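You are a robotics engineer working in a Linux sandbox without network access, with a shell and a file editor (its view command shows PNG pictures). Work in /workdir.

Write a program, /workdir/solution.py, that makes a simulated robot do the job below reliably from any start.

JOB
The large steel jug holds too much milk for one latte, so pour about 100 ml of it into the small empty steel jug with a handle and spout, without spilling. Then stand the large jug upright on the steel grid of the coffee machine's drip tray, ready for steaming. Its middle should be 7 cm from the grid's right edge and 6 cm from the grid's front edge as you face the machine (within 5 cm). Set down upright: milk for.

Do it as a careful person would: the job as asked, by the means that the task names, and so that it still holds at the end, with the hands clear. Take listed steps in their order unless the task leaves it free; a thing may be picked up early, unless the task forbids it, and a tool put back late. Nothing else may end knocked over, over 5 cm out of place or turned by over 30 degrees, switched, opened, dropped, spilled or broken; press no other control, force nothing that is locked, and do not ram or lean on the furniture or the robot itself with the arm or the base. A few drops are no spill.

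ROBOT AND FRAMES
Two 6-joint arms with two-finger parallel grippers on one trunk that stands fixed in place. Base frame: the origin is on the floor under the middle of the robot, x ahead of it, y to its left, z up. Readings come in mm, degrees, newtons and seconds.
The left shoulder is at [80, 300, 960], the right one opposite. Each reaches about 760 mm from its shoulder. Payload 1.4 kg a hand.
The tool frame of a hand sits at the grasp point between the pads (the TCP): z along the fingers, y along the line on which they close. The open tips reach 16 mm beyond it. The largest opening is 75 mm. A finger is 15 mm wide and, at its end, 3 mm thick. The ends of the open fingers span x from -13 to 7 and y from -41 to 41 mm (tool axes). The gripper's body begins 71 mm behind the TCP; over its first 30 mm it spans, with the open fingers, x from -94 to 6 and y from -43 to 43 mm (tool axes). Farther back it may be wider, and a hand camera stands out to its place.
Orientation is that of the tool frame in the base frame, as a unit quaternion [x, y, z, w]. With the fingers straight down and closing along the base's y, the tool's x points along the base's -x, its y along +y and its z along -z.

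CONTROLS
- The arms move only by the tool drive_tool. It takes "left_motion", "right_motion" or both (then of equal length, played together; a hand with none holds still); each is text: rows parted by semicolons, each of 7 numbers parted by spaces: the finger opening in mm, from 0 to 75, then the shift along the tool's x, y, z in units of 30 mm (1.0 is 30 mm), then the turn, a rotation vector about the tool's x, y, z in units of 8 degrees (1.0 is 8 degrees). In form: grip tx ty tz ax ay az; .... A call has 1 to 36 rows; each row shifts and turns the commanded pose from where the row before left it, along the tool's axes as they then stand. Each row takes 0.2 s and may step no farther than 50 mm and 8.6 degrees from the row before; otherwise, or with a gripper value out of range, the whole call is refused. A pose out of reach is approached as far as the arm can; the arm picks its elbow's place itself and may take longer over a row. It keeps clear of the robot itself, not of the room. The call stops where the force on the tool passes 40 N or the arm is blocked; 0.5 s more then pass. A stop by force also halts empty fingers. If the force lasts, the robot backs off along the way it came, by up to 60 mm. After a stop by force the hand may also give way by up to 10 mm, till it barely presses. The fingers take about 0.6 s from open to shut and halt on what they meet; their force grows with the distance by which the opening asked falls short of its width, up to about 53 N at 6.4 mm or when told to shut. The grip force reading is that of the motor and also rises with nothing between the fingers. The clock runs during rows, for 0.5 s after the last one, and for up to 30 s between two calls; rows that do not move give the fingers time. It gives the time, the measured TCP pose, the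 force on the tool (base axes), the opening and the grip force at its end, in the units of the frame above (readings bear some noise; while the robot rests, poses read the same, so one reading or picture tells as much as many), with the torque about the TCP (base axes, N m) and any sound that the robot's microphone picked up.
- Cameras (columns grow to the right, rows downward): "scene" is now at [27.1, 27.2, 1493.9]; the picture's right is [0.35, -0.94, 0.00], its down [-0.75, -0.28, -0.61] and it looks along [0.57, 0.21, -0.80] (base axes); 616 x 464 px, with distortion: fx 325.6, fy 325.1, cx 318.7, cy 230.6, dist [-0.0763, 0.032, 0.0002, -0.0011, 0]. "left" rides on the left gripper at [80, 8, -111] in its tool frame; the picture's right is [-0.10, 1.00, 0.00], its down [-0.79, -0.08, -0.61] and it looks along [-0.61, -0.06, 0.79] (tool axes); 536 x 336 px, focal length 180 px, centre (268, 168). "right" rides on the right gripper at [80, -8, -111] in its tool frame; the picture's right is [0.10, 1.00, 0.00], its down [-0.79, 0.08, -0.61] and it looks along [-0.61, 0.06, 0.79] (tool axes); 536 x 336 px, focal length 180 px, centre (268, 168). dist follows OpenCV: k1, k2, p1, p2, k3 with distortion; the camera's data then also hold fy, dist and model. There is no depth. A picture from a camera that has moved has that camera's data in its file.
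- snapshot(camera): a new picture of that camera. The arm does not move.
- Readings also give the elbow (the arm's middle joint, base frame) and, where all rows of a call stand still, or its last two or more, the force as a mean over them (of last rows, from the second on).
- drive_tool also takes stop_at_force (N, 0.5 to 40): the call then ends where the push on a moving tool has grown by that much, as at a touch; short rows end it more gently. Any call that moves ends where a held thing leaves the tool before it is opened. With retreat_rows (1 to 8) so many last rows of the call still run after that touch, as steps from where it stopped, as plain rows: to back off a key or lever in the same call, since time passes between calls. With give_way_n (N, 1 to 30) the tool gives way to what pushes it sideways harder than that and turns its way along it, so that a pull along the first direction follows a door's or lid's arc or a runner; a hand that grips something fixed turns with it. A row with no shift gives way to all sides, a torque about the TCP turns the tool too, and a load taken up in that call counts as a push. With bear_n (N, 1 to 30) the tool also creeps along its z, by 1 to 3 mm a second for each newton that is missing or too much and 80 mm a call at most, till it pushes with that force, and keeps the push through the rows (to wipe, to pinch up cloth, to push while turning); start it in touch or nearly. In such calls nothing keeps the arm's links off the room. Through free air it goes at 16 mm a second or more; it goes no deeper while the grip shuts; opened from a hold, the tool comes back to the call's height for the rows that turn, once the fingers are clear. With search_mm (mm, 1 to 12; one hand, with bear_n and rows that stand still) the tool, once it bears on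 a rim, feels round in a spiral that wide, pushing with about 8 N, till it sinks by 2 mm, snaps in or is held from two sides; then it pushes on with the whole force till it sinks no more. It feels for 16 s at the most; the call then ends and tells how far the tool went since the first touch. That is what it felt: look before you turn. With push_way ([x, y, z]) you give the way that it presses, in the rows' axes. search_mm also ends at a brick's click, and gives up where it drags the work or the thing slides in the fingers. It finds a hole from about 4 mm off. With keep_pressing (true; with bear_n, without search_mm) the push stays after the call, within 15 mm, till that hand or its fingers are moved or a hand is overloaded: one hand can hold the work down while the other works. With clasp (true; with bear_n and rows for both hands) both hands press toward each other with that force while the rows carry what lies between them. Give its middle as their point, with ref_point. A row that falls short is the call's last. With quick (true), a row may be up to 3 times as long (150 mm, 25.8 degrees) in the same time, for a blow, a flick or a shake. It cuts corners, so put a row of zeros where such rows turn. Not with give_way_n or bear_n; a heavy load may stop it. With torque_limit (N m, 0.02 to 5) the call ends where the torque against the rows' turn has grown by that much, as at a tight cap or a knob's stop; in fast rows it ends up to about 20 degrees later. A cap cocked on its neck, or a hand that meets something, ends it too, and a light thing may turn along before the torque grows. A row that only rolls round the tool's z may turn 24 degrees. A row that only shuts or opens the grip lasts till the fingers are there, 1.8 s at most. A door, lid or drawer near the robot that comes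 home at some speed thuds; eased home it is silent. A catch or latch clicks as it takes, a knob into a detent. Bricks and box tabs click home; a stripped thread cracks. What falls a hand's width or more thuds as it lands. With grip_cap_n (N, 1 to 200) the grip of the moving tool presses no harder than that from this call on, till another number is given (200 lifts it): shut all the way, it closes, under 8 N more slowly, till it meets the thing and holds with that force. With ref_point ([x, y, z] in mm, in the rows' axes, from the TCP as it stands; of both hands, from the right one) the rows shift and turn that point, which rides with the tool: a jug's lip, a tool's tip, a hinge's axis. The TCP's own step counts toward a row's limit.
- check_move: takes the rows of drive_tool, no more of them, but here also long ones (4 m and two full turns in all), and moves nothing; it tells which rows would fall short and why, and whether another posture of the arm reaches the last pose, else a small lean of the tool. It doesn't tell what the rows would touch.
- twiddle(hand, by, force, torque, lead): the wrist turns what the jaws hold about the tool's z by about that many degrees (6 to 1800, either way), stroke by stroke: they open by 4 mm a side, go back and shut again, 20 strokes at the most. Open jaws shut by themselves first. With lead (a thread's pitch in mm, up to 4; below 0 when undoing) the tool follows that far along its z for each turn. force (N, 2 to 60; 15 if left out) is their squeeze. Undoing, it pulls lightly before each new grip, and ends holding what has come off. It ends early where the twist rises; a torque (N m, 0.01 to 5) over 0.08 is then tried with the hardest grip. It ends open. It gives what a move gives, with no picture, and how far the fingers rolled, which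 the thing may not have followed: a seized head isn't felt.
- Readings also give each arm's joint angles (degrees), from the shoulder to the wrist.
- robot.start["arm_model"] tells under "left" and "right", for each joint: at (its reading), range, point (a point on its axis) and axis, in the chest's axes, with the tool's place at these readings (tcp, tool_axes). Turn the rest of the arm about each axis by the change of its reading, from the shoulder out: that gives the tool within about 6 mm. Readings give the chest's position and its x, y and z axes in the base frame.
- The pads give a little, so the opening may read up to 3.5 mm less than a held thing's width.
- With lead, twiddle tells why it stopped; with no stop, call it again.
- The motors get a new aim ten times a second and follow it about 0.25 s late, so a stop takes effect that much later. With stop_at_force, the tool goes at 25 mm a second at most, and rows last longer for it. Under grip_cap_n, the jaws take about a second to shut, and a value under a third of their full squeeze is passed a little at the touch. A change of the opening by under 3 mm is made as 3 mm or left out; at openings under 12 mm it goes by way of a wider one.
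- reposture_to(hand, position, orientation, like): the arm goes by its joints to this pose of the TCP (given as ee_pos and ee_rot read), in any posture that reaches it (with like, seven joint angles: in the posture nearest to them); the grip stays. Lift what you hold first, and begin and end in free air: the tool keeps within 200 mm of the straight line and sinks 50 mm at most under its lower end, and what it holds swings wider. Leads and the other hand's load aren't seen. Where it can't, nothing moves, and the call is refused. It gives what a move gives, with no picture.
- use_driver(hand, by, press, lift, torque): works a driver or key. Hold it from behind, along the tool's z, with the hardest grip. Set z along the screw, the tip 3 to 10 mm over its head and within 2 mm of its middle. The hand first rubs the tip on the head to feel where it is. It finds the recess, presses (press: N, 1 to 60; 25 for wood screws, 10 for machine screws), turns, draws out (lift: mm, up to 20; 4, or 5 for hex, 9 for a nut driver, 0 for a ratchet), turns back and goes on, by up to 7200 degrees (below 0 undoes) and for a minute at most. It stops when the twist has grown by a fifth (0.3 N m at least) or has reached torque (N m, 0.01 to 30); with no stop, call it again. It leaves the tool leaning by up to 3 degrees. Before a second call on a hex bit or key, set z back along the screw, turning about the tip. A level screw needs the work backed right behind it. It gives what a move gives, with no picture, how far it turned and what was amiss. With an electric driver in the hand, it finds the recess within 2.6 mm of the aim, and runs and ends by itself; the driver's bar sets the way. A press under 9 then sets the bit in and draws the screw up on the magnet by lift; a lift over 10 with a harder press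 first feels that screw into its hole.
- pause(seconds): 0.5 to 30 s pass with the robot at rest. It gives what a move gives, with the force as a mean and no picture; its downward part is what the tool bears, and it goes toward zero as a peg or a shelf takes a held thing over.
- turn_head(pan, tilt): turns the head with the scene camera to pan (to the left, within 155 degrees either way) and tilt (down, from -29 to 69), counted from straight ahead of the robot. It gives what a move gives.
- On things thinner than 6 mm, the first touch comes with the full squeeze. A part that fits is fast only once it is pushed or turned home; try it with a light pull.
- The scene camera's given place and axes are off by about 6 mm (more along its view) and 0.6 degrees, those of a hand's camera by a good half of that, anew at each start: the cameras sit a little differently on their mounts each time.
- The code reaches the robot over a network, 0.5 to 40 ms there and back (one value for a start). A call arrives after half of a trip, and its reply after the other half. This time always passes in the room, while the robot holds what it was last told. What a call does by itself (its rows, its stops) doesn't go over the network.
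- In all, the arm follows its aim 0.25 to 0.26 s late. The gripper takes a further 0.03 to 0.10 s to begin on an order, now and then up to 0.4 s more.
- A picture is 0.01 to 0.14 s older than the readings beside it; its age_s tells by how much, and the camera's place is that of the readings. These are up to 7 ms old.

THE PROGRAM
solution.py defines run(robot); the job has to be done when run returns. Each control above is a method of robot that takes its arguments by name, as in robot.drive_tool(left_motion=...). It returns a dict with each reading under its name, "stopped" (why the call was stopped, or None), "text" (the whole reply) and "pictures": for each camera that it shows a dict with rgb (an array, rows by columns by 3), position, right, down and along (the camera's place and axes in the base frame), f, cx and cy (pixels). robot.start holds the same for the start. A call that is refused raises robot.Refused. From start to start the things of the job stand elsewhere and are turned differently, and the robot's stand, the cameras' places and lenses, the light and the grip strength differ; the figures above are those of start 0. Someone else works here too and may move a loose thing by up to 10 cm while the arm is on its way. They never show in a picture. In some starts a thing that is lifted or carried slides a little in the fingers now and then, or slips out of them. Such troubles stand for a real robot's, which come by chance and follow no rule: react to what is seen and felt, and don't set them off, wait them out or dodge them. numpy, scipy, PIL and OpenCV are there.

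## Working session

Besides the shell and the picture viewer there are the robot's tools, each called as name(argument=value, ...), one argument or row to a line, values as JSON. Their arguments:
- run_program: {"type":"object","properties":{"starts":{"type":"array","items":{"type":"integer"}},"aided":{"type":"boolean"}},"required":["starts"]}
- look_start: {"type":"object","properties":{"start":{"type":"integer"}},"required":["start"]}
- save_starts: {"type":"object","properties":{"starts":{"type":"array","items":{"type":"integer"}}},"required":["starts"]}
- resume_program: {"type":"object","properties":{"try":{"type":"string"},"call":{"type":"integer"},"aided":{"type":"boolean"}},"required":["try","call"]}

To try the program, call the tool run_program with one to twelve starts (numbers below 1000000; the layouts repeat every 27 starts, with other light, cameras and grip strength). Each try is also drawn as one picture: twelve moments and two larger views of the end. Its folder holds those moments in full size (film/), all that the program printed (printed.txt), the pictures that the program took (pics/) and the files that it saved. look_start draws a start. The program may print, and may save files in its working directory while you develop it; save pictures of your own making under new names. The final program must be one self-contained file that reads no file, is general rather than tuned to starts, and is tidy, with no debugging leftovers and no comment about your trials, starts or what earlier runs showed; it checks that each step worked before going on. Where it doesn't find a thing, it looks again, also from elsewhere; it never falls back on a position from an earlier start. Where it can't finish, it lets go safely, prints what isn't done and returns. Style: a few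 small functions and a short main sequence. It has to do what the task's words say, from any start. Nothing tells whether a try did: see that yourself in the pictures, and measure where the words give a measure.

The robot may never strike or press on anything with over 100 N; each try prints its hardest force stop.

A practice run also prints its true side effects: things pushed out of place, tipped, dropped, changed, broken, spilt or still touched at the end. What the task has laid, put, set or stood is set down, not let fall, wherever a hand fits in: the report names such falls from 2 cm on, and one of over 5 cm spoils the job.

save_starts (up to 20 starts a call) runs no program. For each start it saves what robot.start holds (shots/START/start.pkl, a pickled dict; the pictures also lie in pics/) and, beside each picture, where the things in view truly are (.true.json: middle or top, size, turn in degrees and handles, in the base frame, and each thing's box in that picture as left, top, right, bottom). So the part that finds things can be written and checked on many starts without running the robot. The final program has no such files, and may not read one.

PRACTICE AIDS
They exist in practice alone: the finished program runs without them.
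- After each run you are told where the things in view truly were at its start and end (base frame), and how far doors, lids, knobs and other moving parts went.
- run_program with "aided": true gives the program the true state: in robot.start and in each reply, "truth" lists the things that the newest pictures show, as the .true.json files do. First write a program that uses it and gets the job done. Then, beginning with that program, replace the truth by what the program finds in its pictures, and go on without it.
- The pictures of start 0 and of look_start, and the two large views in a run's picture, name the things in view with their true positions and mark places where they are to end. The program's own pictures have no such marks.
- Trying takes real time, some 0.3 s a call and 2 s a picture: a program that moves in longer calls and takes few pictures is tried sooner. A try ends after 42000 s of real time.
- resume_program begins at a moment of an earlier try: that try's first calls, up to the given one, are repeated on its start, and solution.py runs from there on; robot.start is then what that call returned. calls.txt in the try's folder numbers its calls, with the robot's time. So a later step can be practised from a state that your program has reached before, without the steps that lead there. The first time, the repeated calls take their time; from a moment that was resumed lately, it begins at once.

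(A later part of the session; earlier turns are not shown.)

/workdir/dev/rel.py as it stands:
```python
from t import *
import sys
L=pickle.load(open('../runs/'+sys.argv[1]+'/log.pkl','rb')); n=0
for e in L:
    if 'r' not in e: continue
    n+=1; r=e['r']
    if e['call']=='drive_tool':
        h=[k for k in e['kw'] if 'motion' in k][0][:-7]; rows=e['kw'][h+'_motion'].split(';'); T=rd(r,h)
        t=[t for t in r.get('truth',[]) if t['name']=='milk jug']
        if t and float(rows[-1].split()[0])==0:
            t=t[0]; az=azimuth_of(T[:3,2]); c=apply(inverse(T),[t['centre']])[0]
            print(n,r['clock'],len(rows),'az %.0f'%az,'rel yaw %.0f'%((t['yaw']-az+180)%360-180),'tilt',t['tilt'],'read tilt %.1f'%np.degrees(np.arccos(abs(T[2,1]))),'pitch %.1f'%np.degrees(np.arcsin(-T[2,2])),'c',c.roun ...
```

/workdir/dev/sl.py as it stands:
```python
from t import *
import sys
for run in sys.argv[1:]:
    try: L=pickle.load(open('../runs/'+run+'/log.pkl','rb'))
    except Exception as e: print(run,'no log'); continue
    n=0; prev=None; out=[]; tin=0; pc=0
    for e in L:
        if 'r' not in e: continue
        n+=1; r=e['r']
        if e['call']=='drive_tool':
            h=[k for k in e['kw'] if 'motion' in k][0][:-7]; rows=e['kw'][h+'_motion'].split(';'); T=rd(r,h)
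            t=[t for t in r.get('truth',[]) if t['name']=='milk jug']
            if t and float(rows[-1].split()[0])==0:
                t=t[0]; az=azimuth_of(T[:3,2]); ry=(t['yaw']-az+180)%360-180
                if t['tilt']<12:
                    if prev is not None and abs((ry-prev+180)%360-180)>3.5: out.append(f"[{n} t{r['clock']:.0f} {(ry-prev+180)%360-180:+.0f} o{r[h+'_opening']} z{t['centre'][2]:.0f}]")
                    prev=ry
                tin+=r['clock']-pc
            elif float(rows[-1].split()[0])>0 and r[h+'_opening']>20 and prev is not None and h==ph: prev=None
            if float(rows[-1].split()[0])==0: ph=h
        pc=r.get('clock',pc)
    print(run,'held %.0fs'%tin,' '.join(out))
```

View /tmp/a.png

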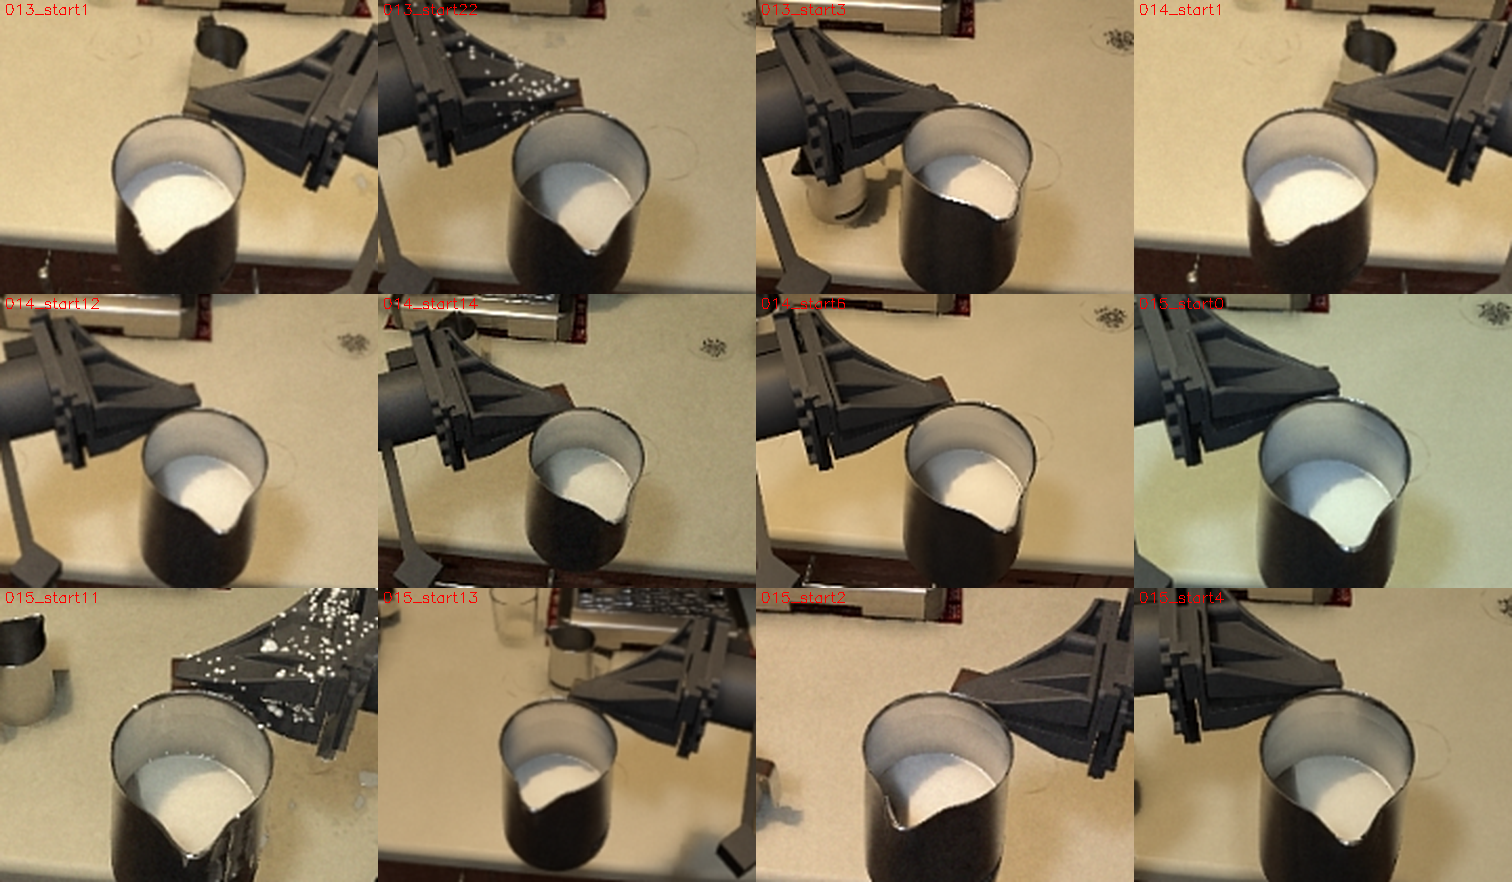

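```bash
cd /workdir/dev; python3 sl.py $(ls ../runs | awk '$0>"007"'); python3 rel.py 013_start22 | head -14;  python3 rel.py 015_start11
```

```text
007_start22 held 86s [87 t101 -4 o2.8 z1090]
008_start22 held 175s [37 t80 -7 o2.8 z1079] [49 t113 -5 o2.8 z1080] [56 t134 -8 o2.8 z1075] [79 t196 +8 o2.8 z1090]
008_start3 held 88s 
009_start22 no log
010_start22 no log
011_start3 no log
012_start3 no log
013_start1 held 312s 
013_start22 held 98s [17 t37 -15 o2.8 z1074] [24 t49 +4 o2.8 z1067] [33 t75 -5 o2.8 z1145]
013_start3 held 108s [47 t120 -4 o2.7 z1153] [60 t149 -6 o2.7 z1073] [70 t169 +4 o2.7 z1035]
014_start1 held 188s [144 t332 +14 o2.8 z1020]
014_start12 held 107s [50 t123 +4 o2.9 z1150] [62 t154 +9 o2.6 z1151]
014_start14 held 99s 
014_start6 held 126s 
015_start0 held 129s 
015_start11 held 117s [15 t36 +19 o2.9 z1069] [19 t45 -4 o2.9 z1066]
015_start13 held 127s [71 t167 +6 o2.7 z1070] [72 t171 -6 o2.7 z1151]
015_start2 held 142s [16 t34 +11 o0.0 z955]
015_start4 held 162s 
015_start5 held 0s 
15 31.4 5 az -21 rel yaw 86 tilt 0 read tilt 4.5 pitch 4.4 c [50. 29. -7.] 2.8 53.1 [20.4, 35.4, 0.0, 112.4, -53.3, 89.2, 90.9]
16 34.5 13 az -21 rel yaw 86 tilt 2 read tilt 5.4 pitch 5.2 c [51. 33. -8.] 2.8 53.2 [20.2, 32.7, 0.0, 111.5, -49.1, 89.2, 91.2]
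17 37.2 11 az -21 rel yaw 71 tilt 1 read tilt 4.6 pitch 4.3 c [ 57.  33. -18.] 2.8 52.7 [20.4, 21.0, 0.0, 102.6, -29.3, 89.1, 91.5]
18 40.8 15 az -65 rel yaw 72 tilt 3 read tilt 4.2 pitch 4.1 c [59. 37. -6.] 2.8 52.9 [21.1, -24.1, 0.0, 128.6, -8.9, 46.6, 86.9]
19 41.7 2 az -63 rel yaw 72 tilt 4 read tilt 5.7 pitch 5.4 c [59. 38. -6.] 2.8 53.1 [21.6, -22.3, 0.0, 128.0, -8.5, 48.6, 86.9]
20 42.6 2 az -64 rel yaw 75 tilt 4 read tilt 3.5 pitch 3.5 c [61. 38. -3.] 2.8 53.2 [21.1, -24.0, 0.0, 127.6, -8.9, 47.6, 87.1]
21 43.6 2 az -64 rel yaw 75 tilt 4 read tilt 4.9 pitch 4.7 c [60. 37. -3.] 2.8 53.1 [21.7, -22.5, 0.0, 127.7, -8.7, 48.2, 86.8]
24 49.3 16 az 22 rel yaw 78 tilt 1 read tilt 4.5 pitch 4.2 c [ 44.  30. -12.] 2.8 53.3 [-26.6, -10.0, 0.0, 139.4, -35.1, 85.0, 91.1]
25 50.2 2 az 20 rel yaw 79 tilt 2 read tilt 3.0 pitch 2.5 c [ 44.  29. -12.] 2.8 52.7 [-26.7, -11.2, 0.0, 139.6, -35.9, 83.3, 91.4]
27 55.1 20 az 19 rel yaw 83 tilt 39 read tilt 38.0 pitch -9.1 c [ 31.  33. -12.] 2.8 52.7 [-22.0, -15.0, 0.0, 149.4, -53.5, 86.7, 53.5]
29 57.7 8 az 15 rel yaw 81 tilt 39 read tilt 38.1 pitch -6.9 c [ 34.  33. -12.] 2.8 52.8 [-22.9, -8.9, 0.0, 149.9, -58.0, 82.4, 53.3]
30 58.6 2 az 16 rel yaw 82 tilt 39 read tilt 38.4 pitch -7.6 c [ 34.  33. -12.] 2.8 52.9 [-22.9, -8.1, 0.0, 149.4, -58.9, 83.2, 53.2]
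31 66.2 35 az 13 rel yaw 86 tilt 55 read tilt 54.1 pitch -10.0 c [ 29.  37. -12.] 2.8 52.6 [-17.7, -11.7, 0.0, 149.2, -57.6, 85.8, 37.2]
32 71.1 22 az 18 rel yaw 77 tilt 3 read tilt 2.2 pitch 0.8 c [ 44.  29. -14.] 2.8 52.6 [-26.4, -11.9, 0.0, 144.2, -41.5, 81.3, 91.9]
13 30.2 5 az 45 rel yaw -90 tilt 1 read tilt 2.7 pitch -2.7 c [ 30. -66.  17.] 2.9 55.9 [2.9, 18.2, 0.0, 139.5, -71.3, 48.2, 92.8]
14 33.8 14 az 45 rel yaw -90 tilt 2 read tilt 2.1 pitch -1.5 c [ 30. -69.  17.] 2.9 56.0 [3.1, 14.5, 0.0, 138.8, -65.3, 48.6, 92.8]
15 36.5 11 az 45 rel yaw -71 tilt 1 read tilt 2.8 pitch -2.6 c [ 37. -70.   4.] 2.9 56.4 [3.5, -0.7, 0.0, 127.4, -40.0, 48.5, 93.2]
16 38.8 9 az 76 rel yaw -72 tilt 1 read tilt 2.7 pitch -2.5 c [ 30. -70.   1.] 2.9 56.2 [26.3, -20.1, 0.0, 124.5, -18.3, 39.9, 94.1]
19 45.0 18 az 39 rel yaw -76 tilt 2 read tilt 4.5 pitch -2.9 c [ 33. -80.  11.] 2.9 55.7 [31.0, 35.5, 0.0, 78.7, -27.2, 81.9, 93.9]
20 46.0 2 az 39 rel yaw -76 tilt 1 read tilt 5.3 pitch -4.0 c [ 35. -81.  11.] 2.9 55.3 [30.9, 35.6, 0.0, 78.2, -27.8, 81.9, 94.0]
22 50.9 20 az 45 rel yaw -77 tilt 42 read tilt 39.8 pitch -11.4 c [ 60. -82.   3.] 2.9 56.0 [32.2, 33.2, 0.0, 83.7, -38.5, 77.9, 54.1]
23 51.8 2 az 44 rel yaw -78 tilt 42 read tilt 40.4 pitch -12.8 c [ 60. -83.   3.] 2.9 56.2 [32.3, 32.2, 0.0, 83.7, -38.9, 78.1, 54.1]
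25 54.0 6 az 45 rel yaw -79 tilt 43 read tilt 40.8 pitch -13.2 c [ 60. -81.   3.] 2.9 56.1 [32.4, 33.6, 0.0, 84.5, -41.6, 77.8, 54.0]
26 55.0 2 az 45 rel yaw -78 tilt 42 read tilt 40.6 pitch -12.8 c [ 61. -80.   3.] 2.9 56.0 [32.1, 34.0, 0.0, 84.6, -41.6, 77.8, 54.0]
27 62.3 34 az 47 rel yaw -77 tilt 57 read tilt 54.5 pitch -13.6 c [ 67. -79.   1.] 2.9 56.6 [34.4, 34.2, 0.0, 87.4, -45.6, 77.7, 39.7]
28 67.5 23 az 40 rel yaw -74 tilt 1 read tilt 5.7 pitch -4.7 c [ 39. -80.   8.] 2.9 55.7 [29.8, 34.9, 0.0, 79.6, -29.3, 79.4, 94.0]
29 72.1 20 az 65 rel yaw -74 tilt 1 read tilt 3.3 pitch -3.1 c [ 35. -73.   5.] 2.9 55.3 [27.5, -25.6, 0.0, 128.3, -16.5, 52.7, 93.5]
32 78.7 20 az 36 rel yaw -74 tilt 3 read tilt 4.3 pitch -3.0 c [ 37. -80.   8.] 2.9 56.3 [31.2, 34.1, 0.0, 81.3, -28.2, 85.1, 93.4]
33 79.6 2 az 36 rel yaw -74 tilt 2 read tilt 5.4 pitch -3.6 c [ 37. -81.   9.] 2.9 56.5 [31.2, 34.1, 0.0, 80.6, -28.3, 85.5, 94.1]
35 85.0 22 az 42 rel yaw -78 tilt 47 read tilt 44.7 pitch -16.4 c [ 62. -82.   0.] 2.9 56.6 [34.1, 32.2, 0.0, 87.8, -46.6, 82.5, 50.1]
37 87.3 7 az 41 rel yaw -79 tilt 47 read tilt 44.8 pitch -17.4 c [ 61. -81.   0.] 2.9 55.9 [34.6, 33.7, 0.0, 90.8, -52.0, 83.9, 50.1]
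38 94.3 32 az 45 rel yaw -77 tilt 60 read tilt 57.5 pitch -19.0 c [ 68. -79.  -5.] 2.7 56.1 [36.5, 34.0, 0.0, 92.5, -55.6, 82.2, 37.3]
39 99.5 23 az 35 rel yaw -72 tilt 1 read tilt 5.6 pitch -3.8 c [ 38. -81.   6.] 2.9 55.9 [32.2, 32.4, 0.0, 84.2, -30.4, 87.3, 94.2]
40 103.7 18 az 71 rel yaw -71 tilt 1 read tilt 2.7 pitch -2.3 c [ 33. -71.   2.] 2.9 56.0 [27.6, -21.9, 0.0, 126.0, -17.3, 46.4, 93.5]
43 113.0 33 az -13 rel yaw -71 tilt 3 read tilt 5.8 pitch -1.2 c [ 44. -79.   7.] 2.9 55.8 [50.0, 7.4, 0.0, 118.7, -38.6, 152.5, 93.5]
44 114.0 2 az -13 rel yaw -71 tilt 2 read tilt 7.5 pitch -1.7 c [ 46. -80.   5.] 2.9 56.1 [49.7, 7.4, 0.0, 118.3, -39.2, 152.4, 94.2]
45 116.3 9 az -13 rel yaw -71 tilt 2 read tilt 7.4 pitch -1.5 c [ 45. -78.   6.] 2.9 55.4 [49.7, 20.3, 0.0, 128.7, -62.3, 152.7, 94.3]
46 118.1 6 az -13 rel yaw -71 tilt 2 read tilt 7.5 pitch -1.5 c [ 44. -77.   6.] 2.9 56.0 [49.7, 22.9, 0.0, 129.6, -65.9, 152.7, 94.3]
47 121.2 13 az -13 rel yaw -72 tilt 0 read tilt 8.7 pitch -1.9 c [ 44. -76.   7.] 2.7 56.6 [49.7, 24.4, 0.0, 130.0, -68.5, 152.7, 94.8]
48 122.4 3 az -13 rel yaw -72 tilt 0 read tilt 8.8 pitch -1.9 c [ 43. -76.   7.] 2.7 56.5 [49.8, 24.3, 0.0, 129.9, -68.4, 152.7, 94.8]
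65 160.2 5 az 6 rel yaw -90 tilt 0 read tilt 0.9 pitch 0.2 c [ 38. -50.  16.] 2.7 55.6 [55.3, 38.1, 0.0, 106.1, -53.8, 151.3, -90.6]
66 163.5 14 az 6 rel yaw -90 tilt 2 read tilt 2.6 pitch 1.0 c [ 37. -51.  15.] 2.7 56.1 [55.2, 36.1, 0.0, 105.6, -49.6, 151.0, -90.5]
67 166.3 11 az 6 rel yaw -90 tilt 2 read tilt 2.5 pitch 1.0 c [ 37. -52.  15.] 2.7 56.4 [55.1, 26.0, 0.0, 95.4, -29.4, 150.8, -90.5]
68 168.9 10 az 4 rel yaw -90 tilt 2 read tilt 2.4 pitch 1.6 c [ 36. -52.  15.] 2.7 56.2 [38.8, 38.9, 0.0, 70.1, -16.9, 132.7, -90.4]
69 169.8 2 az 3 rel yaw -90 tilt 1 read tilt 1.2 pitch 0.1 c [ 38. -53.  16.] 2.7 56.4 [39.0, 39.3, 0.0, 69.3, -18.2, 132.4, -91.0]
71 175.5 24 az -45 rel yaw -90 tilt 2 read tilt 1.3 pitch 0.4 c [ 36. -55.  13.] 2.7 56.8 [22.8, 20.9, 0.0, 103.8, -34.3, 67.5, -91.3]
72 179.8 19 az -45 rel yaw -90 tilt 2 read tilt 1.4 pitch 0.1 c [ 36. -56.  13.] 2.7 55.5 [17.8, 47.5, 0.0, 68.7, -26.1, 62.6, -91.4]
73 181.8 7 az -45 rel yaw -90 tilt 1 read tilt 1.5 pitch -0.3 c [ 36. -56.  13.] 2.7 55.6 [17.8, 48.6, 0.0, 69.8, -28.7, 62.6, -91.4]
74 184.9 13 az -45 rel yaw -90 tilt 0 read tilt 2.2 pitch -0.8 c [ 37. -54.  13.] 2.7 55.7 [17.9, 48.9, 0.0, 71.1, -31.0, 62.5, -91.6]
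75 186.1 3 az -45 rel yaw -90 tilt 0 read tilt 2.6 pitch -1.3 c [ 38. -54.  12.] 2.7 56.4 [17.9, 48.8, 0.0, 71.6, -31.9, 62.5, -91.5]
```

```bash
cd /workdir/dev; python3 rel.py 008_start22 | cut -c1-110 | head -50; echo; python3 rel.py 007_start22 | cut -c1-110 | head -12; echo; python3 rel.py 014_start1 | cut -c1-110 | tail -22; echo;  python3 rel.py 015_start2 | cut -c1-110 | head -8
```

```text
15 30.5 5 az -21 rel yaw 87 tilt 1 read tilt 2.1 pitch 2.1 c [ 50.  28. -10.] 2.8 53.4 [20.6, 36.7, 0.0, 112.6
16 33.4 12 az -21 rel yaw 87 tilt 1 read tilt 3.3 pitch 3.3 c [ 50.  31. -10.] 2.8 53.4 [20.3, 35.6, 0.0, 112.
17 34.4 2 az -22 rel yaw 88 tilt 1 read tilt 2.6 pitch 2.6 c [50. 32. -9.] 2.8 52.6 [20.4, 34.3, 0.0, 111.9, -
18 36.3 7 az -22 rel yaw 88 tilt 2 read tilt 2.2 pitch 2.2 c [49. 32. -8.] 2.8 52.6 [20.3, 22.6, 0.0, 103.1, -
19 39.8 15 az -65 rel yaw 87 tilt 4 read tilt 1.9 pitch 1.8 c [52. 36.  3.] 2.8 53.3 [21.6, -22.3, 0.0, 129.3,
22 45.9 18 az 7 rel yaw 87 tilt 2 read tilt 2.4 pitch 1.7 c [ 39.  30. -11.] 2.8 53.2 [-32.8, -7.7, 0.0, 137.0
23 46.8 2 az 7 rel yaw 88 tilt 2 read tilt 2.8 pitch 1.7 c [ 38.  31. -11.] 2.8 53.1 [-32.7, -7.4, 0.0, 137.6,
25 51.5 19 az 9 rel yaw 88 tilt 38 read tilt 36.6 pitch 1.0 c [27. 36. -9.] 2.8 53.0 [-26.3, -11.6, 0.0, 137.0
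26 52.4 2 az 9 rel yaw 88 tilt 38 read tilt 37.1 pitch 0.5 c [27. 35. -9.] 2.8 53.1 [-26.4, -12.3, 0.0, 137.0,
28 54.9 8 az 6 rel yaw 88 tilt 39 read tilt 37.2 pitch 1.0 c [29. 34. -9.] 2.8 53.1 [-26.5, -10.6, 0.0, 141.2,
29 55.8 2 az 6 rel yaw 87 tilt 39 read tilt 37.3 pitch 1.2 c [29. 34. -9.] 2.8 52.8 [-26.6, -9.9, 0.0, 141.2, 
30 63.6 36 az 6 rel yaw 85 tilt 55 read tilt 54.3 pitch 3.3 c [ 25.  39. -10.] 2.8 52.9 [-20.4, -13.3, 0.0, 14
31 64.3 1 az 6 rel yaw 85 tilt 55 read tilt 54.3 pitch 3.3 c [ 25.  39. -10.] 2.8 53.0 [-20.4, -13.3, 0.0, 140
32 69.3 22 az 5 rel yaw 87 tilt 3 read tilt 1.7 pitch 0.9 c [ 40.  31. -10.] 2.8 52.9 [-31.4, -7.3, 0.0, 139.6
33 73.4 18 az -67 rel yaw 87 tilt 1 read tilt 3.5 pitch 1.7 c [54. 37.  4.] 2.8 53.1 [23.1, -19.7, 0.0, 130.5,
34 74.3 2 az -67 rel yaw 88 tilt 2 read tilt 2.9 pitch 1.4 c [53. 37.  4.] 2.8 53.0 [23.4, -20.1, 0.0, 130.0, 
37 80.4 18 az 5 rel yaw 80 tilt 3 read tilt 1.6 pitch 0.4 c [ 41.  30. -19.] 2.8 53.0 [-31.8, -8.2, 0.0, 138.5
38 81.3 2 az 5 rel yaw 80 tilt 3 read tilt 2.5 pitch 0.8 c [ 41.  31. -19.] 2.8 53.4 [-31.8, -7.2, 0.0, 138.7,
40 86.4 21 az 12 rel yaw 82 tilt 42 read tilt 41.2 pitch -1.8 c [ 26.  36. -18.] 2.8 53.5 [-22.7, -11.4, 0.0, 
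41 87.3 2 az 12 rel yaw 82 tilt 42 read tilt 41.5 pitch -2.2 c [ 25.  36. -18.] 2.8 52.9 [-22.3, -11.8, 0.0, 1
43 89.6 7 az 12 rel yaw 83 tilt 43 read tilt 42.4 pitch -4.1 c [ 27.  34. -18.] 2.8 52.9 [-22.2, -10.0, 0.0, 1
44 97.3 36 az 11 rel yaw 83 tilt 58 read tilt 57.7 pitch -4.5 c [ 23.  39. -18.] 2.8 53.0 [-16.9, -11.6, 0.0, 
45 102.5 23 az 13 rel yaw 80 tilt 3 read tilt 1.7 pitch 0.9 c [ 39.  29. -19.] 2.8 52.8 [-27.6, -9.3, 0.0, 141
46 106.6 18 az -59 rel yaw 77 tilt 2 read tilt 3.0 pitch 1.4 c [ 54.  36. -10.] 2.8 52.8 [24.9, -24.0, 0.0, 13
49 112.7 18 az 13 rel yaw 72 tilt 3 read tilt 2.0 pitch 0.6 c [ 35.  30. -27.] 2.8 53.4 [-27.7, -10.2, 0.0, 13
50 113.6 2 az 13 rel yaw 73 tilt 4 read tilt 2.0 pitch 0.6 c [ 35.  29. -27.] 2.8 53.2 [-28.0, -9.6, 0.0, 140.
52 118.9 22 az 16 rel yaw 78 tilt 45 read tilt 44.0 pitch -8.1 c [ 20.  35. -26.] 2.8 52.4 [-19.2, -10.0, 0.0,
54 121.2 7 az 15 rel yaw 78 tilt 45 read tilt 44.3 pitch -8.6 c [ 20.  34. -25.] 2.8 52.8 [-19.2, -6.6, 0.0, 1
55 128.3 33 az 13 rel yaw 78 tilt 59 read tilt 58.4 pitch -9.7 c [ 18.  38. -26.] 2.8 53.0 [-14.8, -7.9, 0.0, 
56 133.5 23 az 18 rel yaw 65 tilt 4 read tilt 2.3 pitch 0.1 c [ 35.  29. -36.] 2.8 52.9 [-24.7, -9.4, 0.0, 141
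57 137.4 17 az -54 rel yaw 64 tilt 2 read tilt 3.0 pitch 1.2 c [ 52.  35. -26.] 2.8 52.6 [28.1, -24.8, 0.0, 13
60 143.3 17 az 18 rel yaw 64 tilt 5 read tilt 2.4 pitch -0.6 c [ 35.  29. -37.] 2.8 52.5 [-24.2, -10.8, 0.0, 1
61 144.2 2 az 18 rel yaw 64 tilt 4 read tilt 2.3 pitch 0.3 c [ 34.  30. -37.] 2.8 53.5 [-24.1, -10.1, 0.0, 141
63 149.5 22 az 21 rel yaw 69 tilt 45 read tilt 44.3 pitch -12.5 c [ 19.  35. -35.] 2.8 53.2 [-15.9, -5.3, 0.0,
65 151.8 7 az 22 rel yaw 69 tilt 44 read tilt 44.1 pitch -12.1 c [ 20.  34. -36.] 2.8 53.1 [-15.7, -1.8, 0.0, 
66 159.3 35 az 18 rel yaw 71 tilt 59 read tilt 59.3 pitch -15.4 c [ 17.  39. -35.] 2.8 53.0 [-12.1, -1.6, 0.0,
67 164.7 24 az 25 rel yaw 65 tilt 3 read tilt 2.4 pitch 1.7 c [ 33.  28. -38.] 2.8 53.0 [-20.5, -9.7, 0.0, 139
68 168.6 17 az -47 rel yaw 65 tilt 1 read tilt 3.4 pitch 2.7 c [ 50.  34. -28.] 2.8 53.1 [29.7, -27.8, 0.0, 13
71 176.8 29 az 50 rel yaw 64 tilt 5 read tilt 3.1 pitch 2.5 c [ 29.  32. -42.] 2.8 53.2 [27.8, 32.8, 0.0, 80.2
72 177.9 3 az 50 rel yaw 64 tilt 5 read tilt 3.1 pitch 2.5 c [ 29.  32. -42.] 2.8 52.4 [27.8, 32.8, 0.0, 80.2,
73 178.9 2 az 51 rel yaw 63 tilt 5 read tilt 3.4 pitch 2.5 c [ 28.  32. -42.] 2.8 53.0 [27.5, 33.9, 0.0, 78.1,
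75 185.7 30 az 55 rel yaw 64 tilt 2 read tilt 3.2 pitch 2.5 c [ 22.  31. -32.] 2.8 53.0 [-70.6, -32.2, 0.0, 14
79 195.5 30 az 50 rel yaw 72 tilt 4 read tilt 3.2 pitch 2.9 c [ 28.  32. -35.] 2.8 53.0 [27.3, 32.8, 0.0, 79.7
80 196.6 3 az 50 rel yaw 72 tilt 4 read tilt 3.2 pitch 2.9 c [ 28.  32. -35.] 2.8 52.5 [27.3, 32.8, 0.0, 79.7,
81 197.6 2 az 50 rel yaw 72 tilt 5 read tilt 3.3 pitch 2.3 c [ 26.  32. -34.] 2.8 53.2 [27.4, 33.9, 0.0, 78.6,
83 199.1 4 az 54 rel yaw 71 tilt 5 read tilt 2.6 pitch 1.8 c [ 27.  32. -35.] 2.8 53.3 [27.3, 39.9, 0.0, 75.4,
85 200.5 3 az 55 rel yaw 72 tilt 4 read tilt 1.9 pitch 1.5 c [ 26.  32. -35.] 2.8 53.1 [27.1, 40.0, 0.0, 74.9,
86 205.1 20 az 56 rel yaw 72 tilt 7 read tilt 4.4 pitch 1.0 c [ 34.  38. -29.] 2.8 52.5 [22.6, 73.0, 0.0, 25.5
87 206.1 2 az 55 rel yaw 72 tilt 9 read tilt 5.7 pitch 0.8 c [ 34.  35. -30.] 2.8 52.7 [22.1, 72.3, 0.0, 28.3,
88 207.1 2 az 55 rel yaw 72 tilt 8 read tilt 4.3 pitch 1.1 c [ 35.  36. -28.] 2.8 53.2 [22.1, 73.5, 0.0, 24.7,

17 25.6 5 az -14 rel yaw 81 tilt 3 read tilt 0.3 pitch 0.1 c [ 47.  27. -20.] 2.8 52.8 [23.6, 37.8, 0.0, 113.0
20 28.6 10 az -13 rel yaw 80 tilt 2 read tilt 1.2 pitch 1.1 c [ 46.  29. -18.] 2.8 53.2 [23.6, 36.8, 0.0, 112.
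21 29.6 2 az -13 rel yaw 80 tilt 2 read tilt 1.9 pitch 1.8 c [ 45.  31. -18.] 2.8 53.4 [23.7, 35.9, 0.0, 112.8
22 30.5 2 az -13 rel yaw 80 tilt 3 read tilt 1.0 pitch 0.9 c [ 45.  31. -18.] 2.8 52.7 [23.7, 35.4, 0.0, 112.8
23 31.5 2 az -14 rel yaw 81 tilt 3 read tilt 0.6 pitch 0.5 c [ 46.  31. -18.] 2.8 53.2 [23.6, 35.0, 0.0, 112.8
26 34.9 12 az -14 rel yaw 81 tilt 4 read tilt 0.3 pitch -0.2 c [ 48.  31. -18.] 2.8 53.4 [23.4, 21.5, 0.0, 105
27 35.8 2 az -14 rel yaw 81 tilt 4 read tilt 0.8 pitch -0.8 c [ 45.  30. -18.] 2.8 53.4 [23.6, 21.5, 0.0, 104.
28 36.7 2 az -14 rel yaw 81 tilt 4 read tilt 0.6 pitch -0.6 c [ 45.  30. -18.] 2.8 53.1 [23.6, 21.5, 0.0, 104.
29 37.7 2 az -14 rel yaw 81 tilt 4 read tilt 0.3 pitch -0.1 c [ 45.  30. -18.] 2.8 53.0 [23.6, 21.5, 0.0, 104.
30 38.7 2 az -14 rel yaw 81 tilt 4 read tilt nan pitch 0.0 c [ 45.  30. -18.] 2.8 52.9 [23.7, 21.7, 0.0, 104.0
33 44.1 22 az 0 rel yaw 81 tilt 4 read tilt 1.2 pitch -0.5 c [ 42.  29. -23.] 2.8 52.9 [52.9, -37.3, 0.0, 134.
34 45.1 2 az 0 rel yaw 81 tilt 4 read tilt 0.5 pitch -0.2 c [ 42.  28. -23.] 2.8 53.0 [52.8, -37.9, 0.0, 134.9

114 267.1 3 az 58 rel yaw -81 tilt 0 read tilt 3.7 pitch 0.4 c [ 51. -47.  -1.] 2.8 56.0 [7.0, 24.6, 0.0, 132.
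133 306.9 5 az 65 rel yaw -82 tilt 1 read tilt 3.0 pitch 1.0 c [ 53. -47.   2.] 2.8 56.0 [6.3, 27.9, 0.0, 124.
134 310.2 14 az 66 rel yaw -83 tilt 2 read tilt 2.4 pitch 0.9 c [ 54. -49.   4.] 2.8 56.1 [6.1, 24.3, 0.0, 123
135 312.9 11 az 66 rel yaw -83 tilt 2 read tilt 2.3 pitch 1.0 c [ 53. -50.   4.] 2.8 55.4 [6.2, 11.3, 0.0, 113
136 320.8 36 az -41 rel yaw -82 tilt 3 read tilt 1.7 pitch 1.7 c [ 45. -47.   3.] 2.8 56.4 [23.0, 22.7, 0.0, 9
137 321.9 3 az -43 rel yaw -82 tilt 3 read tilt 1.5 pitch 1.5 c [ 46. -47.   3.] 2.8 55.9 [23.6, 22.9, 0.0, 95
138 323.1 2 az -44 rel yaw -82 tilt 2 read tilt 1.1 pitch 1.0 c [ 46. -47.   3.] 2.8 55.8 [23.5, 22.8, 0.0, 95
140 325.2 7 az -45 rel yaw -82 tilt 2 read tilt 0.9 pitch 0.9 c [ 47. -47.   2.] 2.8 55.8 [20.6, 34.9, 0.0, 82
142 327.0 5 az -36 rel yaw -82 tilt 2 read tilt 0.9 pitch 0.7 c [ 47. -48.   2.] 2.8 55.8 [17.3, 31.3, 0.0, 89
143 330.4 19 az -43 rel yaw -83 tilt 6 read tilt 4.8 pitch 2.7 c [ 47. -48.   3.] 2.8 55.5 [16.3, 53.0, 0.0, 5
144 332.1 5 az -39 rel yaw -69 tilt 4 read tilt 2.8 pitch 2.3 c [ 41. -48.  -8.] 2.8 55.8 [13.4, 65.1, 0.0, 36
145 334.0 7 az -35 rel yaw -69 tilt 4 read tilt 2.7 pitch 2.7 c [ 43. -49.  -7.] 2.8 56.5 [15.2, 46.8, 0.0, 70
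146 335.9 7 az -34 rel yaw -68 tilt 7 read tilt 5.8 pitch 4.8 c [ 43. -48.  -9.] 2.8 56.0 [16.9, 32.5, 0.0, 88
147 342.1 28 az -53 rel yaw -69 tilt 5 read tilt 4.1 pitch 2.3 c [ 37. -49.  -8.] 2.8 56.3 [-66.1, -28.3, 0.0,
151 351.6 28 az -35 rel yaw -69 tilt 2 read tilt 2.0 pitch 1.8 c [ 45. -47. -11.] 2.8 55.5 [20.2, 23.7, 0.0, 9
152 352.7 2 az -36 rel yaw -69 tilt 1 read tilt 1.7 pitch 0.3 c [ 44. -46. -11.] 2.8 55.6 [18.8, 23.7, 0.0, 94
154 354.2 4 az -44 rel yaw -68 tilt 2 read tilt 1.3 pitch 0.8 c [ 43. -47.  -8.] 2.8 56.0 [22.2, 27.1, 0.0, 95
156 356.2 6 az -29 rel yaw -69 tilt 1 read tilt 1.7 pitch 0.3 c [ 45. -48. -11.] 2.8 56.6 [17.8, 23.3, 0.0, 10
157 360.6 19 az -29 rel yaw -69 tilt 2 read tilt 1.5 pitch 0.3 c [ 45. -48. -11.] 2.8 56.1 [13.9, 51.2, 0.0, 6
158 362.5 7 az -29 rel yaw -69 tilt 2 read tilt 1.3 pitch 0.5 c [ 45. -48. -10.] 2.8 55.9 [13.9, 52.0, 0.0, 64
159 365.6 13 az -29 rel yaw -69 tilt 1 read tilt 1.9 pitch 0.3 c [ 44. -45. -10.] 2.8 56.2 [14.0, 52.7, 0.0, 6
160 366.8 3 az -30 rel yaw -69 tilt 0 read tilt 2.5 pitch 0.5 c [ 42. -45.  -7.] 2.8 55.8 [14.4, 52.7, 0.0, 64

14 29.2 5 az -3 rel yaw -131 tilt 5 read tilt 88.9 pitch 37.4 c [ 48. -49.  33.] 5.1 60.1 [32.0, 35.1, 0.0, 62
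15 32.1 12 az -3 rel yaw -132 tilt 1 read tilt 88.2 pitch 38.7 c [ 50. -44.  37.] 5.0 60.5 [32.3, 36.4, 0.0, 5
16 33.9 13 az -19 rel yaw -121 tilt 0 read tilt 89.0 pitch 31.6 c [103. -28.  69.] 0.0 41.3 [31.8, 25.1, 0.0, 
17 35.0 3 az -19 rel yaw -121 tilt 0 read tilt 89.0 pitch 31.6 c [103. -28.  69.] 0.0 41.1 [31.8, 25.1, 0.0, 6
33 71.2 5 az -47 rel yaw -91 tilt 0 read tilt 2.0 pitch -1.9 c [ 48. -54.   5.] 2.8 59.8 [38.7, 28.1, 0.0, 125
34 74.2 12 az -47 rel yaw -91 tilt 2 read tilt 1.1 pitch -0.7 c [ 47. -58.   5.] 2.8 60.1 [38.7, 25.9, 0.0, 12
35 79.5 24 az 17 rel yaw -93 tilt 3 read tilt 1.0 pitch 0.3 c [ 36. -49.  22.] 2.8 60.1 [49.4, 31.2, 0.0, 112.
36 81.3 6 az 17 rel yaw -93 tilt 2 read tilt 0.7 pitch 0.1 c [ 36. -48.  23.] 2.8 60.0 [49.4, 33.1, 0.0, 113.0/workdir/dev/rel.py:12: RuntimeWarning: invalid value encountered in arccos
  print(n,r['clock'],len(rows),'az %.0f'%az,'rel yaw %.0f'%((t['yaw']-az+180)%360-180),'tilt',t['tilt'],'read tilt %.1f'%np.degrees(np.arccos(abs(T[2,1]))),'pitch %.1f'%np.degrees(np.arcsin(-T[2,2])),'c',c.round(),r[h+'_opening'],r[h+'_finger_force'],r[h+'_joint angles'])
```

```bash
cd /workdir; cp solution.py dev/sol015.py; cat > solution.py <<'E'
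def run(robot):
    def show(r):
        t=[t for t in r.get('truth',[]) if t['name']=='milk jug']
        print(r['clock'], r['right_ee_pos'], r['right_opening'], r['right_finger_force'], r['right_contact_force'], [(k,r[k]) for k in r if 'sound' in k], [(x['centre'],x['yaw'],x['tilt']) for x in t])
    show(robot.start)
    for i in range(11):
        show(robot.drive_tool(right_motion="0 0.006 0.32 0.027 0 0 0"))
    robot.snapshot(camera='scene')
    for i in range(6):
        show(robot.pause(seconds=1.0))
    robot.snapshot(camera='scene')
E
```

```text
(no output)
```

resume_program(
  try="015_start11",
  call=14,
  aided=true,
)

```text
start 11: the program ran to its end; ended at 51 s after 19 calls; force stops 0; side effects: spilled 4 ml or g; milk jug is still touched; something was spilt; picture: runs/016_start11/film.png
truly, at the start (base frame, mm): milk jug middle [463.0, -100.0, 955.0], turned -46.0 degrees; small milk jug middle [500.0, 172.0, 945.0], turned 152.0 degrees; brewing spot top [792.0, 72.0, 961.0], turned -90.0 degrees; top coffee cabinet drawer middle [555.0, 50.0, 771.0], slid to 0.0 (shut 0.0, open 475.0); tumbler middle [735.0, 360.0, 946.0], turned -90.0 degrees
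truly, at the end (base frame, mm): milk jug middle [460.0, -97.0, 1067.0], turned -43.0 degrees; small milk jug middle [500.0, 172.0, 945.0], turned 152.0 degrees; brewing spot top [792.0, 72.0, 961.0], turned -90.0 degrees; steam wand middle [757.0, 4.0, 1097.0], turned to -0.0 degrees (shut 0.0, open 45.0); two-cup button middle [749.0, 24.0, 1180.0], slid to -0.0 (shut 0.0, open 2.0); one-cup button middle [749.0, 55.0, 1180.0], slid to -0.0 (shut 0.0, open 2.0); program button middle [749.0, 86.0, 1180.0], slid to -0.0 (shut 0.0, open 2.0); steam dial middle [818.0, -26.0, 1185.0], turned to 0.0 degrees (shut 0.0, open 60.0); dose dial middle [743.0, 131.0, 1176.0], turned to 60.0 degrees (shut 0.0, open 60.0); top coffee cabinet drawer middle [555.0, 50.0, 771.0], slid to 0.0 (shut 0.0, open 475.0); grind button middle [746.0, 174.0, 1168.0], slid to -0.0 (shut 0.0, open 2.0); drip tray middle [774.0, 131.0, 935.0], turned -90.0 degrees; power button middle [752.0, 174.0, 1192.0], slid to -0.0 (shut 0.0, open 2.0); blue latte cup middle [747.0, -400.0, 932.0], turned 0.0 degrees; espresso cup middle [835.0, 25.0, 1263.0], turned -150.0 degrees; drip grid middle [790.0, 131.0, 959.0], turned -90.0 degrees
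truly, parts that move: top coffee cabinet drawer slides from 0 (shut) to 475 (open) mm: 0 at the start, 0 to 0 on the way, 0 at the end; steam wand turns from 0 (shut) to 45 (open) degrees: -0 at the start, -0 to -0 on the way, -0 at the end; two-cup button slides from 0 (shut) to 2 (open) mm: -0 at the start, -0 to -0 on the way, -0 at the end; one-cup button slides from 0 (shut) to 2 (open) mm: -0 at the start, -0 to -0 on the way, -0 at the end; program button slides from 0 (shut) to 2 (open) mm: -0 at the start, -0 to -0 on the way, -0 at the end; steam dial turns from 0 (shut) to 60 (open) degrees: 0 at the start, 0 to 0 on the way, 0 at the end; dose dial turns from 0 (shut) to 60 (open) degrees: 60 at the start, 60 to 60 on the way, 60 at the end; grind button slides from 0 (shut) to 2 (open) mm: -0 at the start, -0 to -0 on the way, -0 at the end
33.8 [470.9, -134.4, 1031.7] 2.9 56.1 [2.5, 0.6, -8.7] [] [([462.0, -99.0, 964.0], -45.0, 2)]
34.5 [470.6, -133.8, 1042.7] 2.9 55.8 [1.4, 0.7, -8.2] [] [([462.0, -99.0, 975.0], -45.0, 2)]
35.2 [470.0, -133.7, 1052.0] 14.2 2.1 [4.3, -1.0, -9.6] [] [([475.0, -111.0, 969.0], -44.0, 21)]
36.0 [469.7, -132.2, 1061.5] 2.9 56.0 [-0.6, -0.3, -9.6] [] [([460.0, -97.0, 993.0], -43.0, 2)]
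36.7 [469.1, -133.2, 1071.2] 2.9 56.1 [1.3, -0.6, -7.7] [] [([459.0, -97.0, 1003.0], -43.0, 2)]
37.5 [470.0, -133.0, 1079.9] 2.9 55.8 [0.2, -0.1, -8.7] [] [([460.0, -97.0, 1011.0], -43.0, 2)]
38.2 [469.0, -132.3, 1089.3] 2.9 55.6 [-1.4, -0.3, -9.8] [] [([459.0, -97.0, 1021.0], -43.0, 2)]
38.9 [469.7, -133.2, 1098.5] 2.9 56.1 [-0.2, 0.2, -7.7] [] [([460.0, -97.0, 1030.0], -43.0, 2)]
39.7 [469.0, -133.2, 1107.7] 2.9 55.9 [0.8, 0.1, -8.4] [] [([459.0, -97.0, 1039.0], -43.0, 2)]
40.4 [469.9, -132.6, 1116.6] 2.9 56.3 [-1.0, -0.4, -8.1] [] [([460.0, -97.0, 1048.0], -43.0, 2)]
41.1 [469.5, -132.3, 1126.9] 2.9 55.8 [1.7, -0.4, -9.0] [] [([460.0, -97.0, 1058.0], -43.0, 2)]
41.9 [470.1, -132.5, 1135.6] 2.9 55.7 [4.0, 0.4, -7.2] [] [([460.0, -97.0, 1066.0], -43.0, 2)]
43.5 [469.9, -132.8, 1136.1] 2.9 55.8 [0.2, -0.2, -7.0] [] [([460.0, -97.0, 1067.0], -43.0, 2)]
45.0 [469.9, -132.8, 1136.1] 2.9 56.2 [0.4, 0.2, -7.7] [] [([460.0, -97.0, 1067.0], -43.0, 2)]
46.5 [469.9, -132.8, 1136.1] 2.9 56.3 [2.1, -0.1, -7.5] [] [([460.0, -97.0, 1067.0], -43.0, 2)]
48.0 [469.9, -132.8, 1136.1] 2.9 55.8 [0.8, -0.4, -6.5] [] [([460.0, -97.0, 1067.0], -43.0, 2)]
49.6 [469.9, -132.8, 1136.1] 2.9 55.9 [1.9, -0.4, -8.2] [] [([460.0, -97.0, 1067.0], -43.0, 2)]
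51.1 [469.9, -132.8, 1136.1] 2.9 56.0 [1.8, 0.8, -7.5] [] [([460.0, -97.0, 1067.0], -43.0, 2)]
```

```bash
cd /workdir; ls runs/007_start22/pics runs/008_start22/pics | head -60 | tr '\n' ' '; python3 - <<'E'
from PIL import Image
import glob
W=Image.new('RGB',(616*3,464*2))
f8=sorted(glob.glob('runs/008_start22/pics/*scene.png'))
f7=sorted(glob.glob('runs/007_start22/pics/*scene.png'))
f16=sorted(glob.glob('runs/016_start11/pics/*scene.png'))
print(f8[:5],f7[:5],f16)
for i,f in enumerate([f8[2],f8[3],f7[2],f7[3],f16[-1],f16[-2]]): W.paste(Image.open(f),(616*(i%3),464*(i//3)))
W.save('/tmp/a.png')
E
```

```text
runs/007_start22/pics: 000_left.json 000_left.png 000_right.json 000_right.png 000_scene.json 000_scene.png 005_scene.json 005_scene.png 010_left.json 010_left.png 014_left.json 014_left.png 019_left.json 019_left.png 020_scene.json 020_scene.png 022_left.json 022_left.png 023_scene.json 023_scene.png 029_left.json 029_left.png 030_scene.json 030_scene.png 037_left.json 037_left.png 038_scene.json 038_scene.png 044_left.json 044_left.png 045_scene.json 045_scene.png 051_left.json 051_left.png 052_scene.json 052_scene.png 056_left.json 056_left.png 057_scene.json 057_scene.png 059_scene.json 059_scene.png 062_left.json 062_left.png 063_scene.json 063_scene.png 065_scene.json 065_scene.png 066_left.json 066_left.png 067_scene.json 067_scene.png 069_scene.json 069_scene.png 070_left.json 070_left.png 071_scene.json 071_scene.png 073_scene.json ['runs/008_start22/pics/000_scene.png', 'runs/008_start22/pics/006_scene.png', 'runs/008_start22/pics/027_scene.png', 'runs/008_start22/pics/031_scene.png', 'runs/008_start22/pics/035_scene.png'] ['runs/007_start22/pics/000_scene.png', 'runs/007_start22/pics/005_scene.png', 'runs/007_start22/pics/020_scene.png', 'runs/007_start22/pics/023_scene.png',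 'runs/007_start22/pics/030_scene.png'] ['runs/016_start11/pics/032_scene.png', 'runs/016_start11/pics/040_scene.png']
```

View /tmp/a.png

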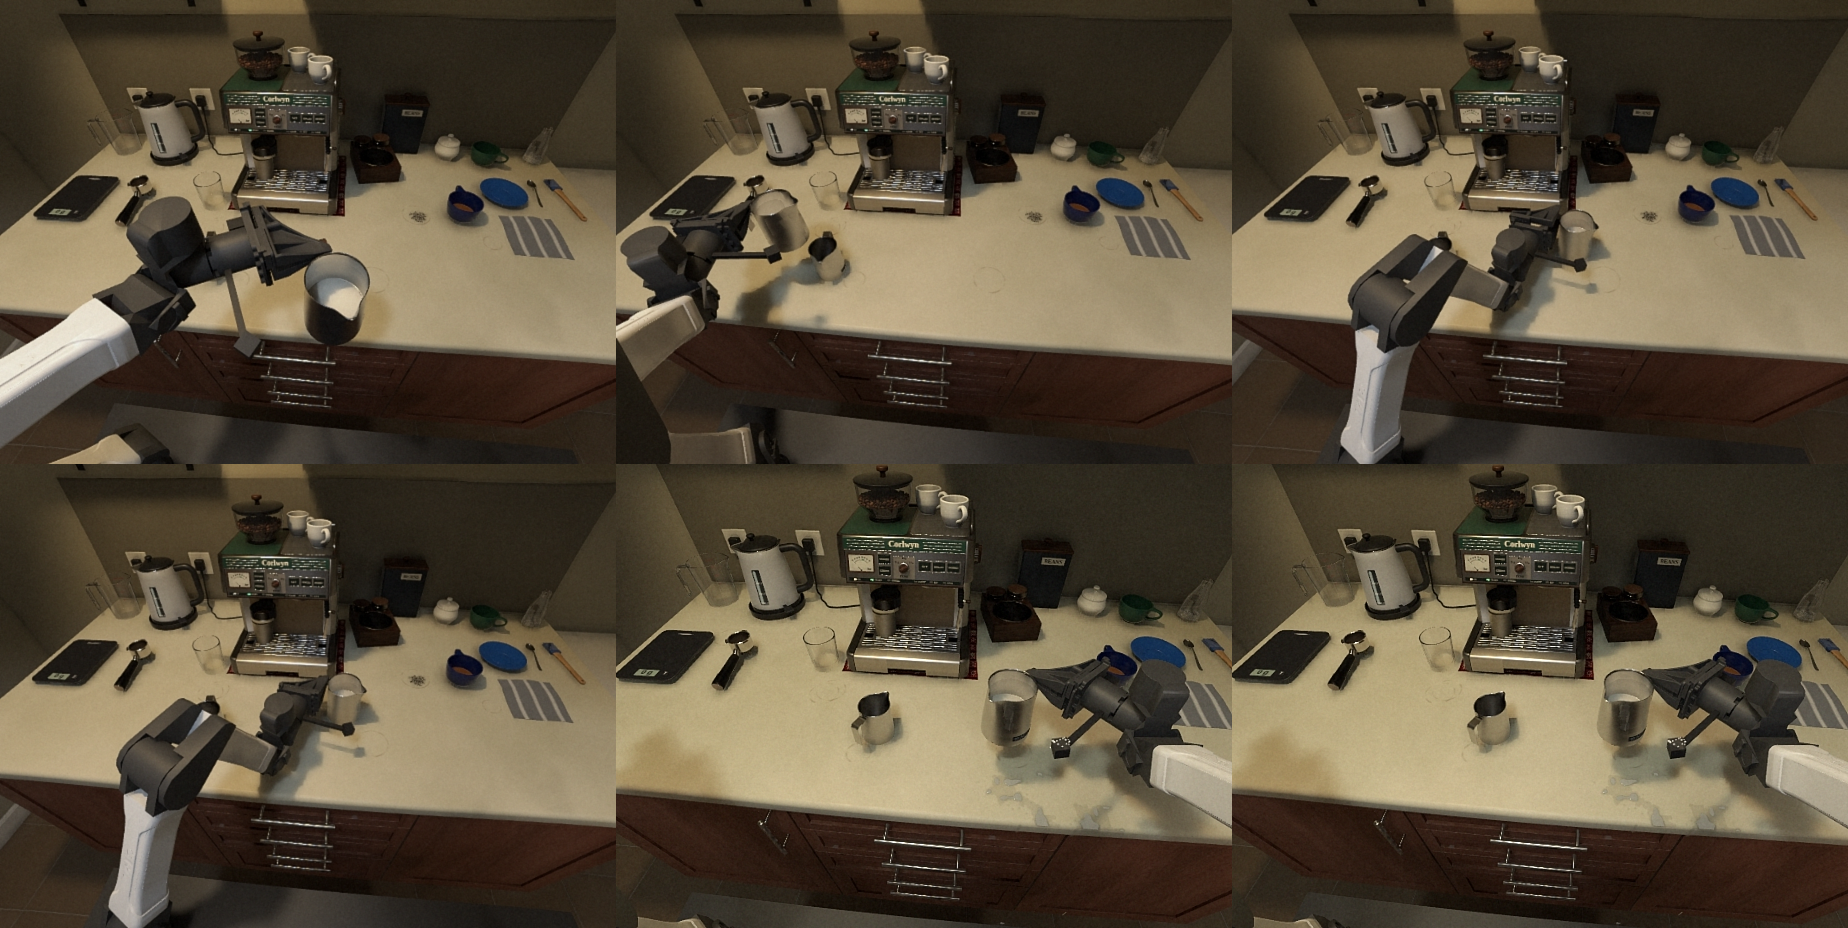

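```bash
cd /workdir; cat > dev/x_slip.py <<'E'
def run(robot):
    def show(r):
        t=[t for t in r.get('truth',[]) if t['name']=='milk jug']
        print(r['clock'], r['right_ee_pos'][2], r['right_opening'], r['right_finger_force'], r.get('stopped'), [(k,r[k]) for k in r if 'sound' in k], [(x['centre'],x['yaw'],x['tilt']) for x in t])
    show(robot.start)
    for i in range(NROWS):
        show(robot.drive_tool(right_motion=";".join(["0 0.006 0.32 0.027 0 0 0"]*PER), **OPT))
    show(robot.pause(seconds=1.0))
    robot.snapshot(camera='scene')
E
(echo "NROWS=1;PER=11;OPT=dict(grip_cap_n=50)"; cat dev/x_slip.py) > solution.py
```

```text
(no output)
```

resume_program(
  try="015_start11",
  call=14,
  aided=true,
)

```text
start 11: the program ran to its end; ended at 38 s after 3 calls; force stops 0; side effects: milk jug is still touched; picture: runs/017_start11/film.png
truly, at the start (base frame, mm): milk jug middle [463.0, -100.0, 955.0], turned -46.0 degrees; small milk jug middle [500.0, 172.0, 945.0], turned 152.0 degrees; brewing spot top [792.0, 72.0, 961.0], turned -90.0 degrees; top coffee cabinet drawer middle [555.0, 50.0, 771.0], slid to 0.0 (shut 0.0, open 475.0); tumbler middle [735.0, 360.0, 946.0], turned -90.0 degrees
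truly, at the end (base frame, mm): milk jug middle [448.0, -100.0, 1069.0], turned -26.0 degrees; small milk jug middle [500.0, 172.0, 945.0], turned 152.0 degrees; brewing spot top [792.0, 72.0, 961.0], turned -90.0 degrees; steam wand middle [757.0, 4.0, 1097.0], turned to -0.0 degrees (shut 0.0, open 45.0); two-cup button middle [749.0, 24.0, 1180.0], slid to -0.0 (shut 0.0, open 2.0); one-cup button middle [749.0, 55.0, 1180.0], slid to -0.0 (shut 0.0, open 2.0); program button middle [749.0, 86.0, 1180.0], slid to -0.0 (shut 0.0, open 2.0); steam dial middle [818.0, -26.0, 1185.0], turned to 0.0 degrees (shut 0.0, open 60.0); dose dial middle [743.0, 131.0, 1176.0], turned to 60.0 degrees (shut 0.0, open 60.0); top coffee cabinet drawer middle [555.0, 50.0, 771.0], slid to 0.0 (shut 0.0, open 475.0); grind button middle [746.0, 174.0, 1168.0], slid to -0.0 (shut 0.0, open 2.0); drip tray middle [774.0, 131.0, 935.0], turned -90.0 degrees; power button middle [752.0, 174.0, 1192.0], slid to -0.0 (shut 0.0, open 2.0); blue latte cup middle [747.0, -400.0, 932.0], turned 0.0 degrees; espresso cup middle [835.0, 25.0, 1263.0], turned -150.0 degrees; drip grid middle [790.0, 131.0, 959.0], turned -90.0 degrees
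truly, parts that move: top coffee cabinet drawer slides from 0 (shut) to 475 (open) mm: 0 at the start, 0 to 0 on the way, 0 at the end; steam wand turns from 0 (shut) to 45 (open) degrees: -0 at the start, -0 to -0 on the way, -0 at the end; two-cup button slides from 0 (shut) to 2 (open) mm: -0 at the start, -0 to -0 on the way, -0 at the end; one-cup button slides from 0 (shut) to 2 (open) mm: -0 at the start, -0 to -0 on the way, -0 at the end; program button slides from 0 (shut) to 2 (open) mm: -0 at the start, -0 to -0 on the way, -0 at the end; steam dial turns from 0 (shut) to 60 (open) degrees: 0 at the start, 0 to 0 on the way, 0 at the end; dose dial turns from 0 (shut) to 60 (open) degrees: 60 at the start, 60 to 60 on the way, 60 at the end; second coffee cabinet drawer slides from 0 (shut) to 475 (open) mm: 0 at the start, 0 to 0 on the way, 0 at the end
33.8 1031.7 2.9 56.1 None [] [([462.0, -99.0, 964.0], -45.0, 2)]
36.5 1138.1 2.9 55.8 None [] [([448.0, -100.0, 1069.0], -26.0, 1)]
38.0 1138.0 2.9 56.2 None [] [([448.0, -100.0, 1069.0], -26.0, 1)]
```

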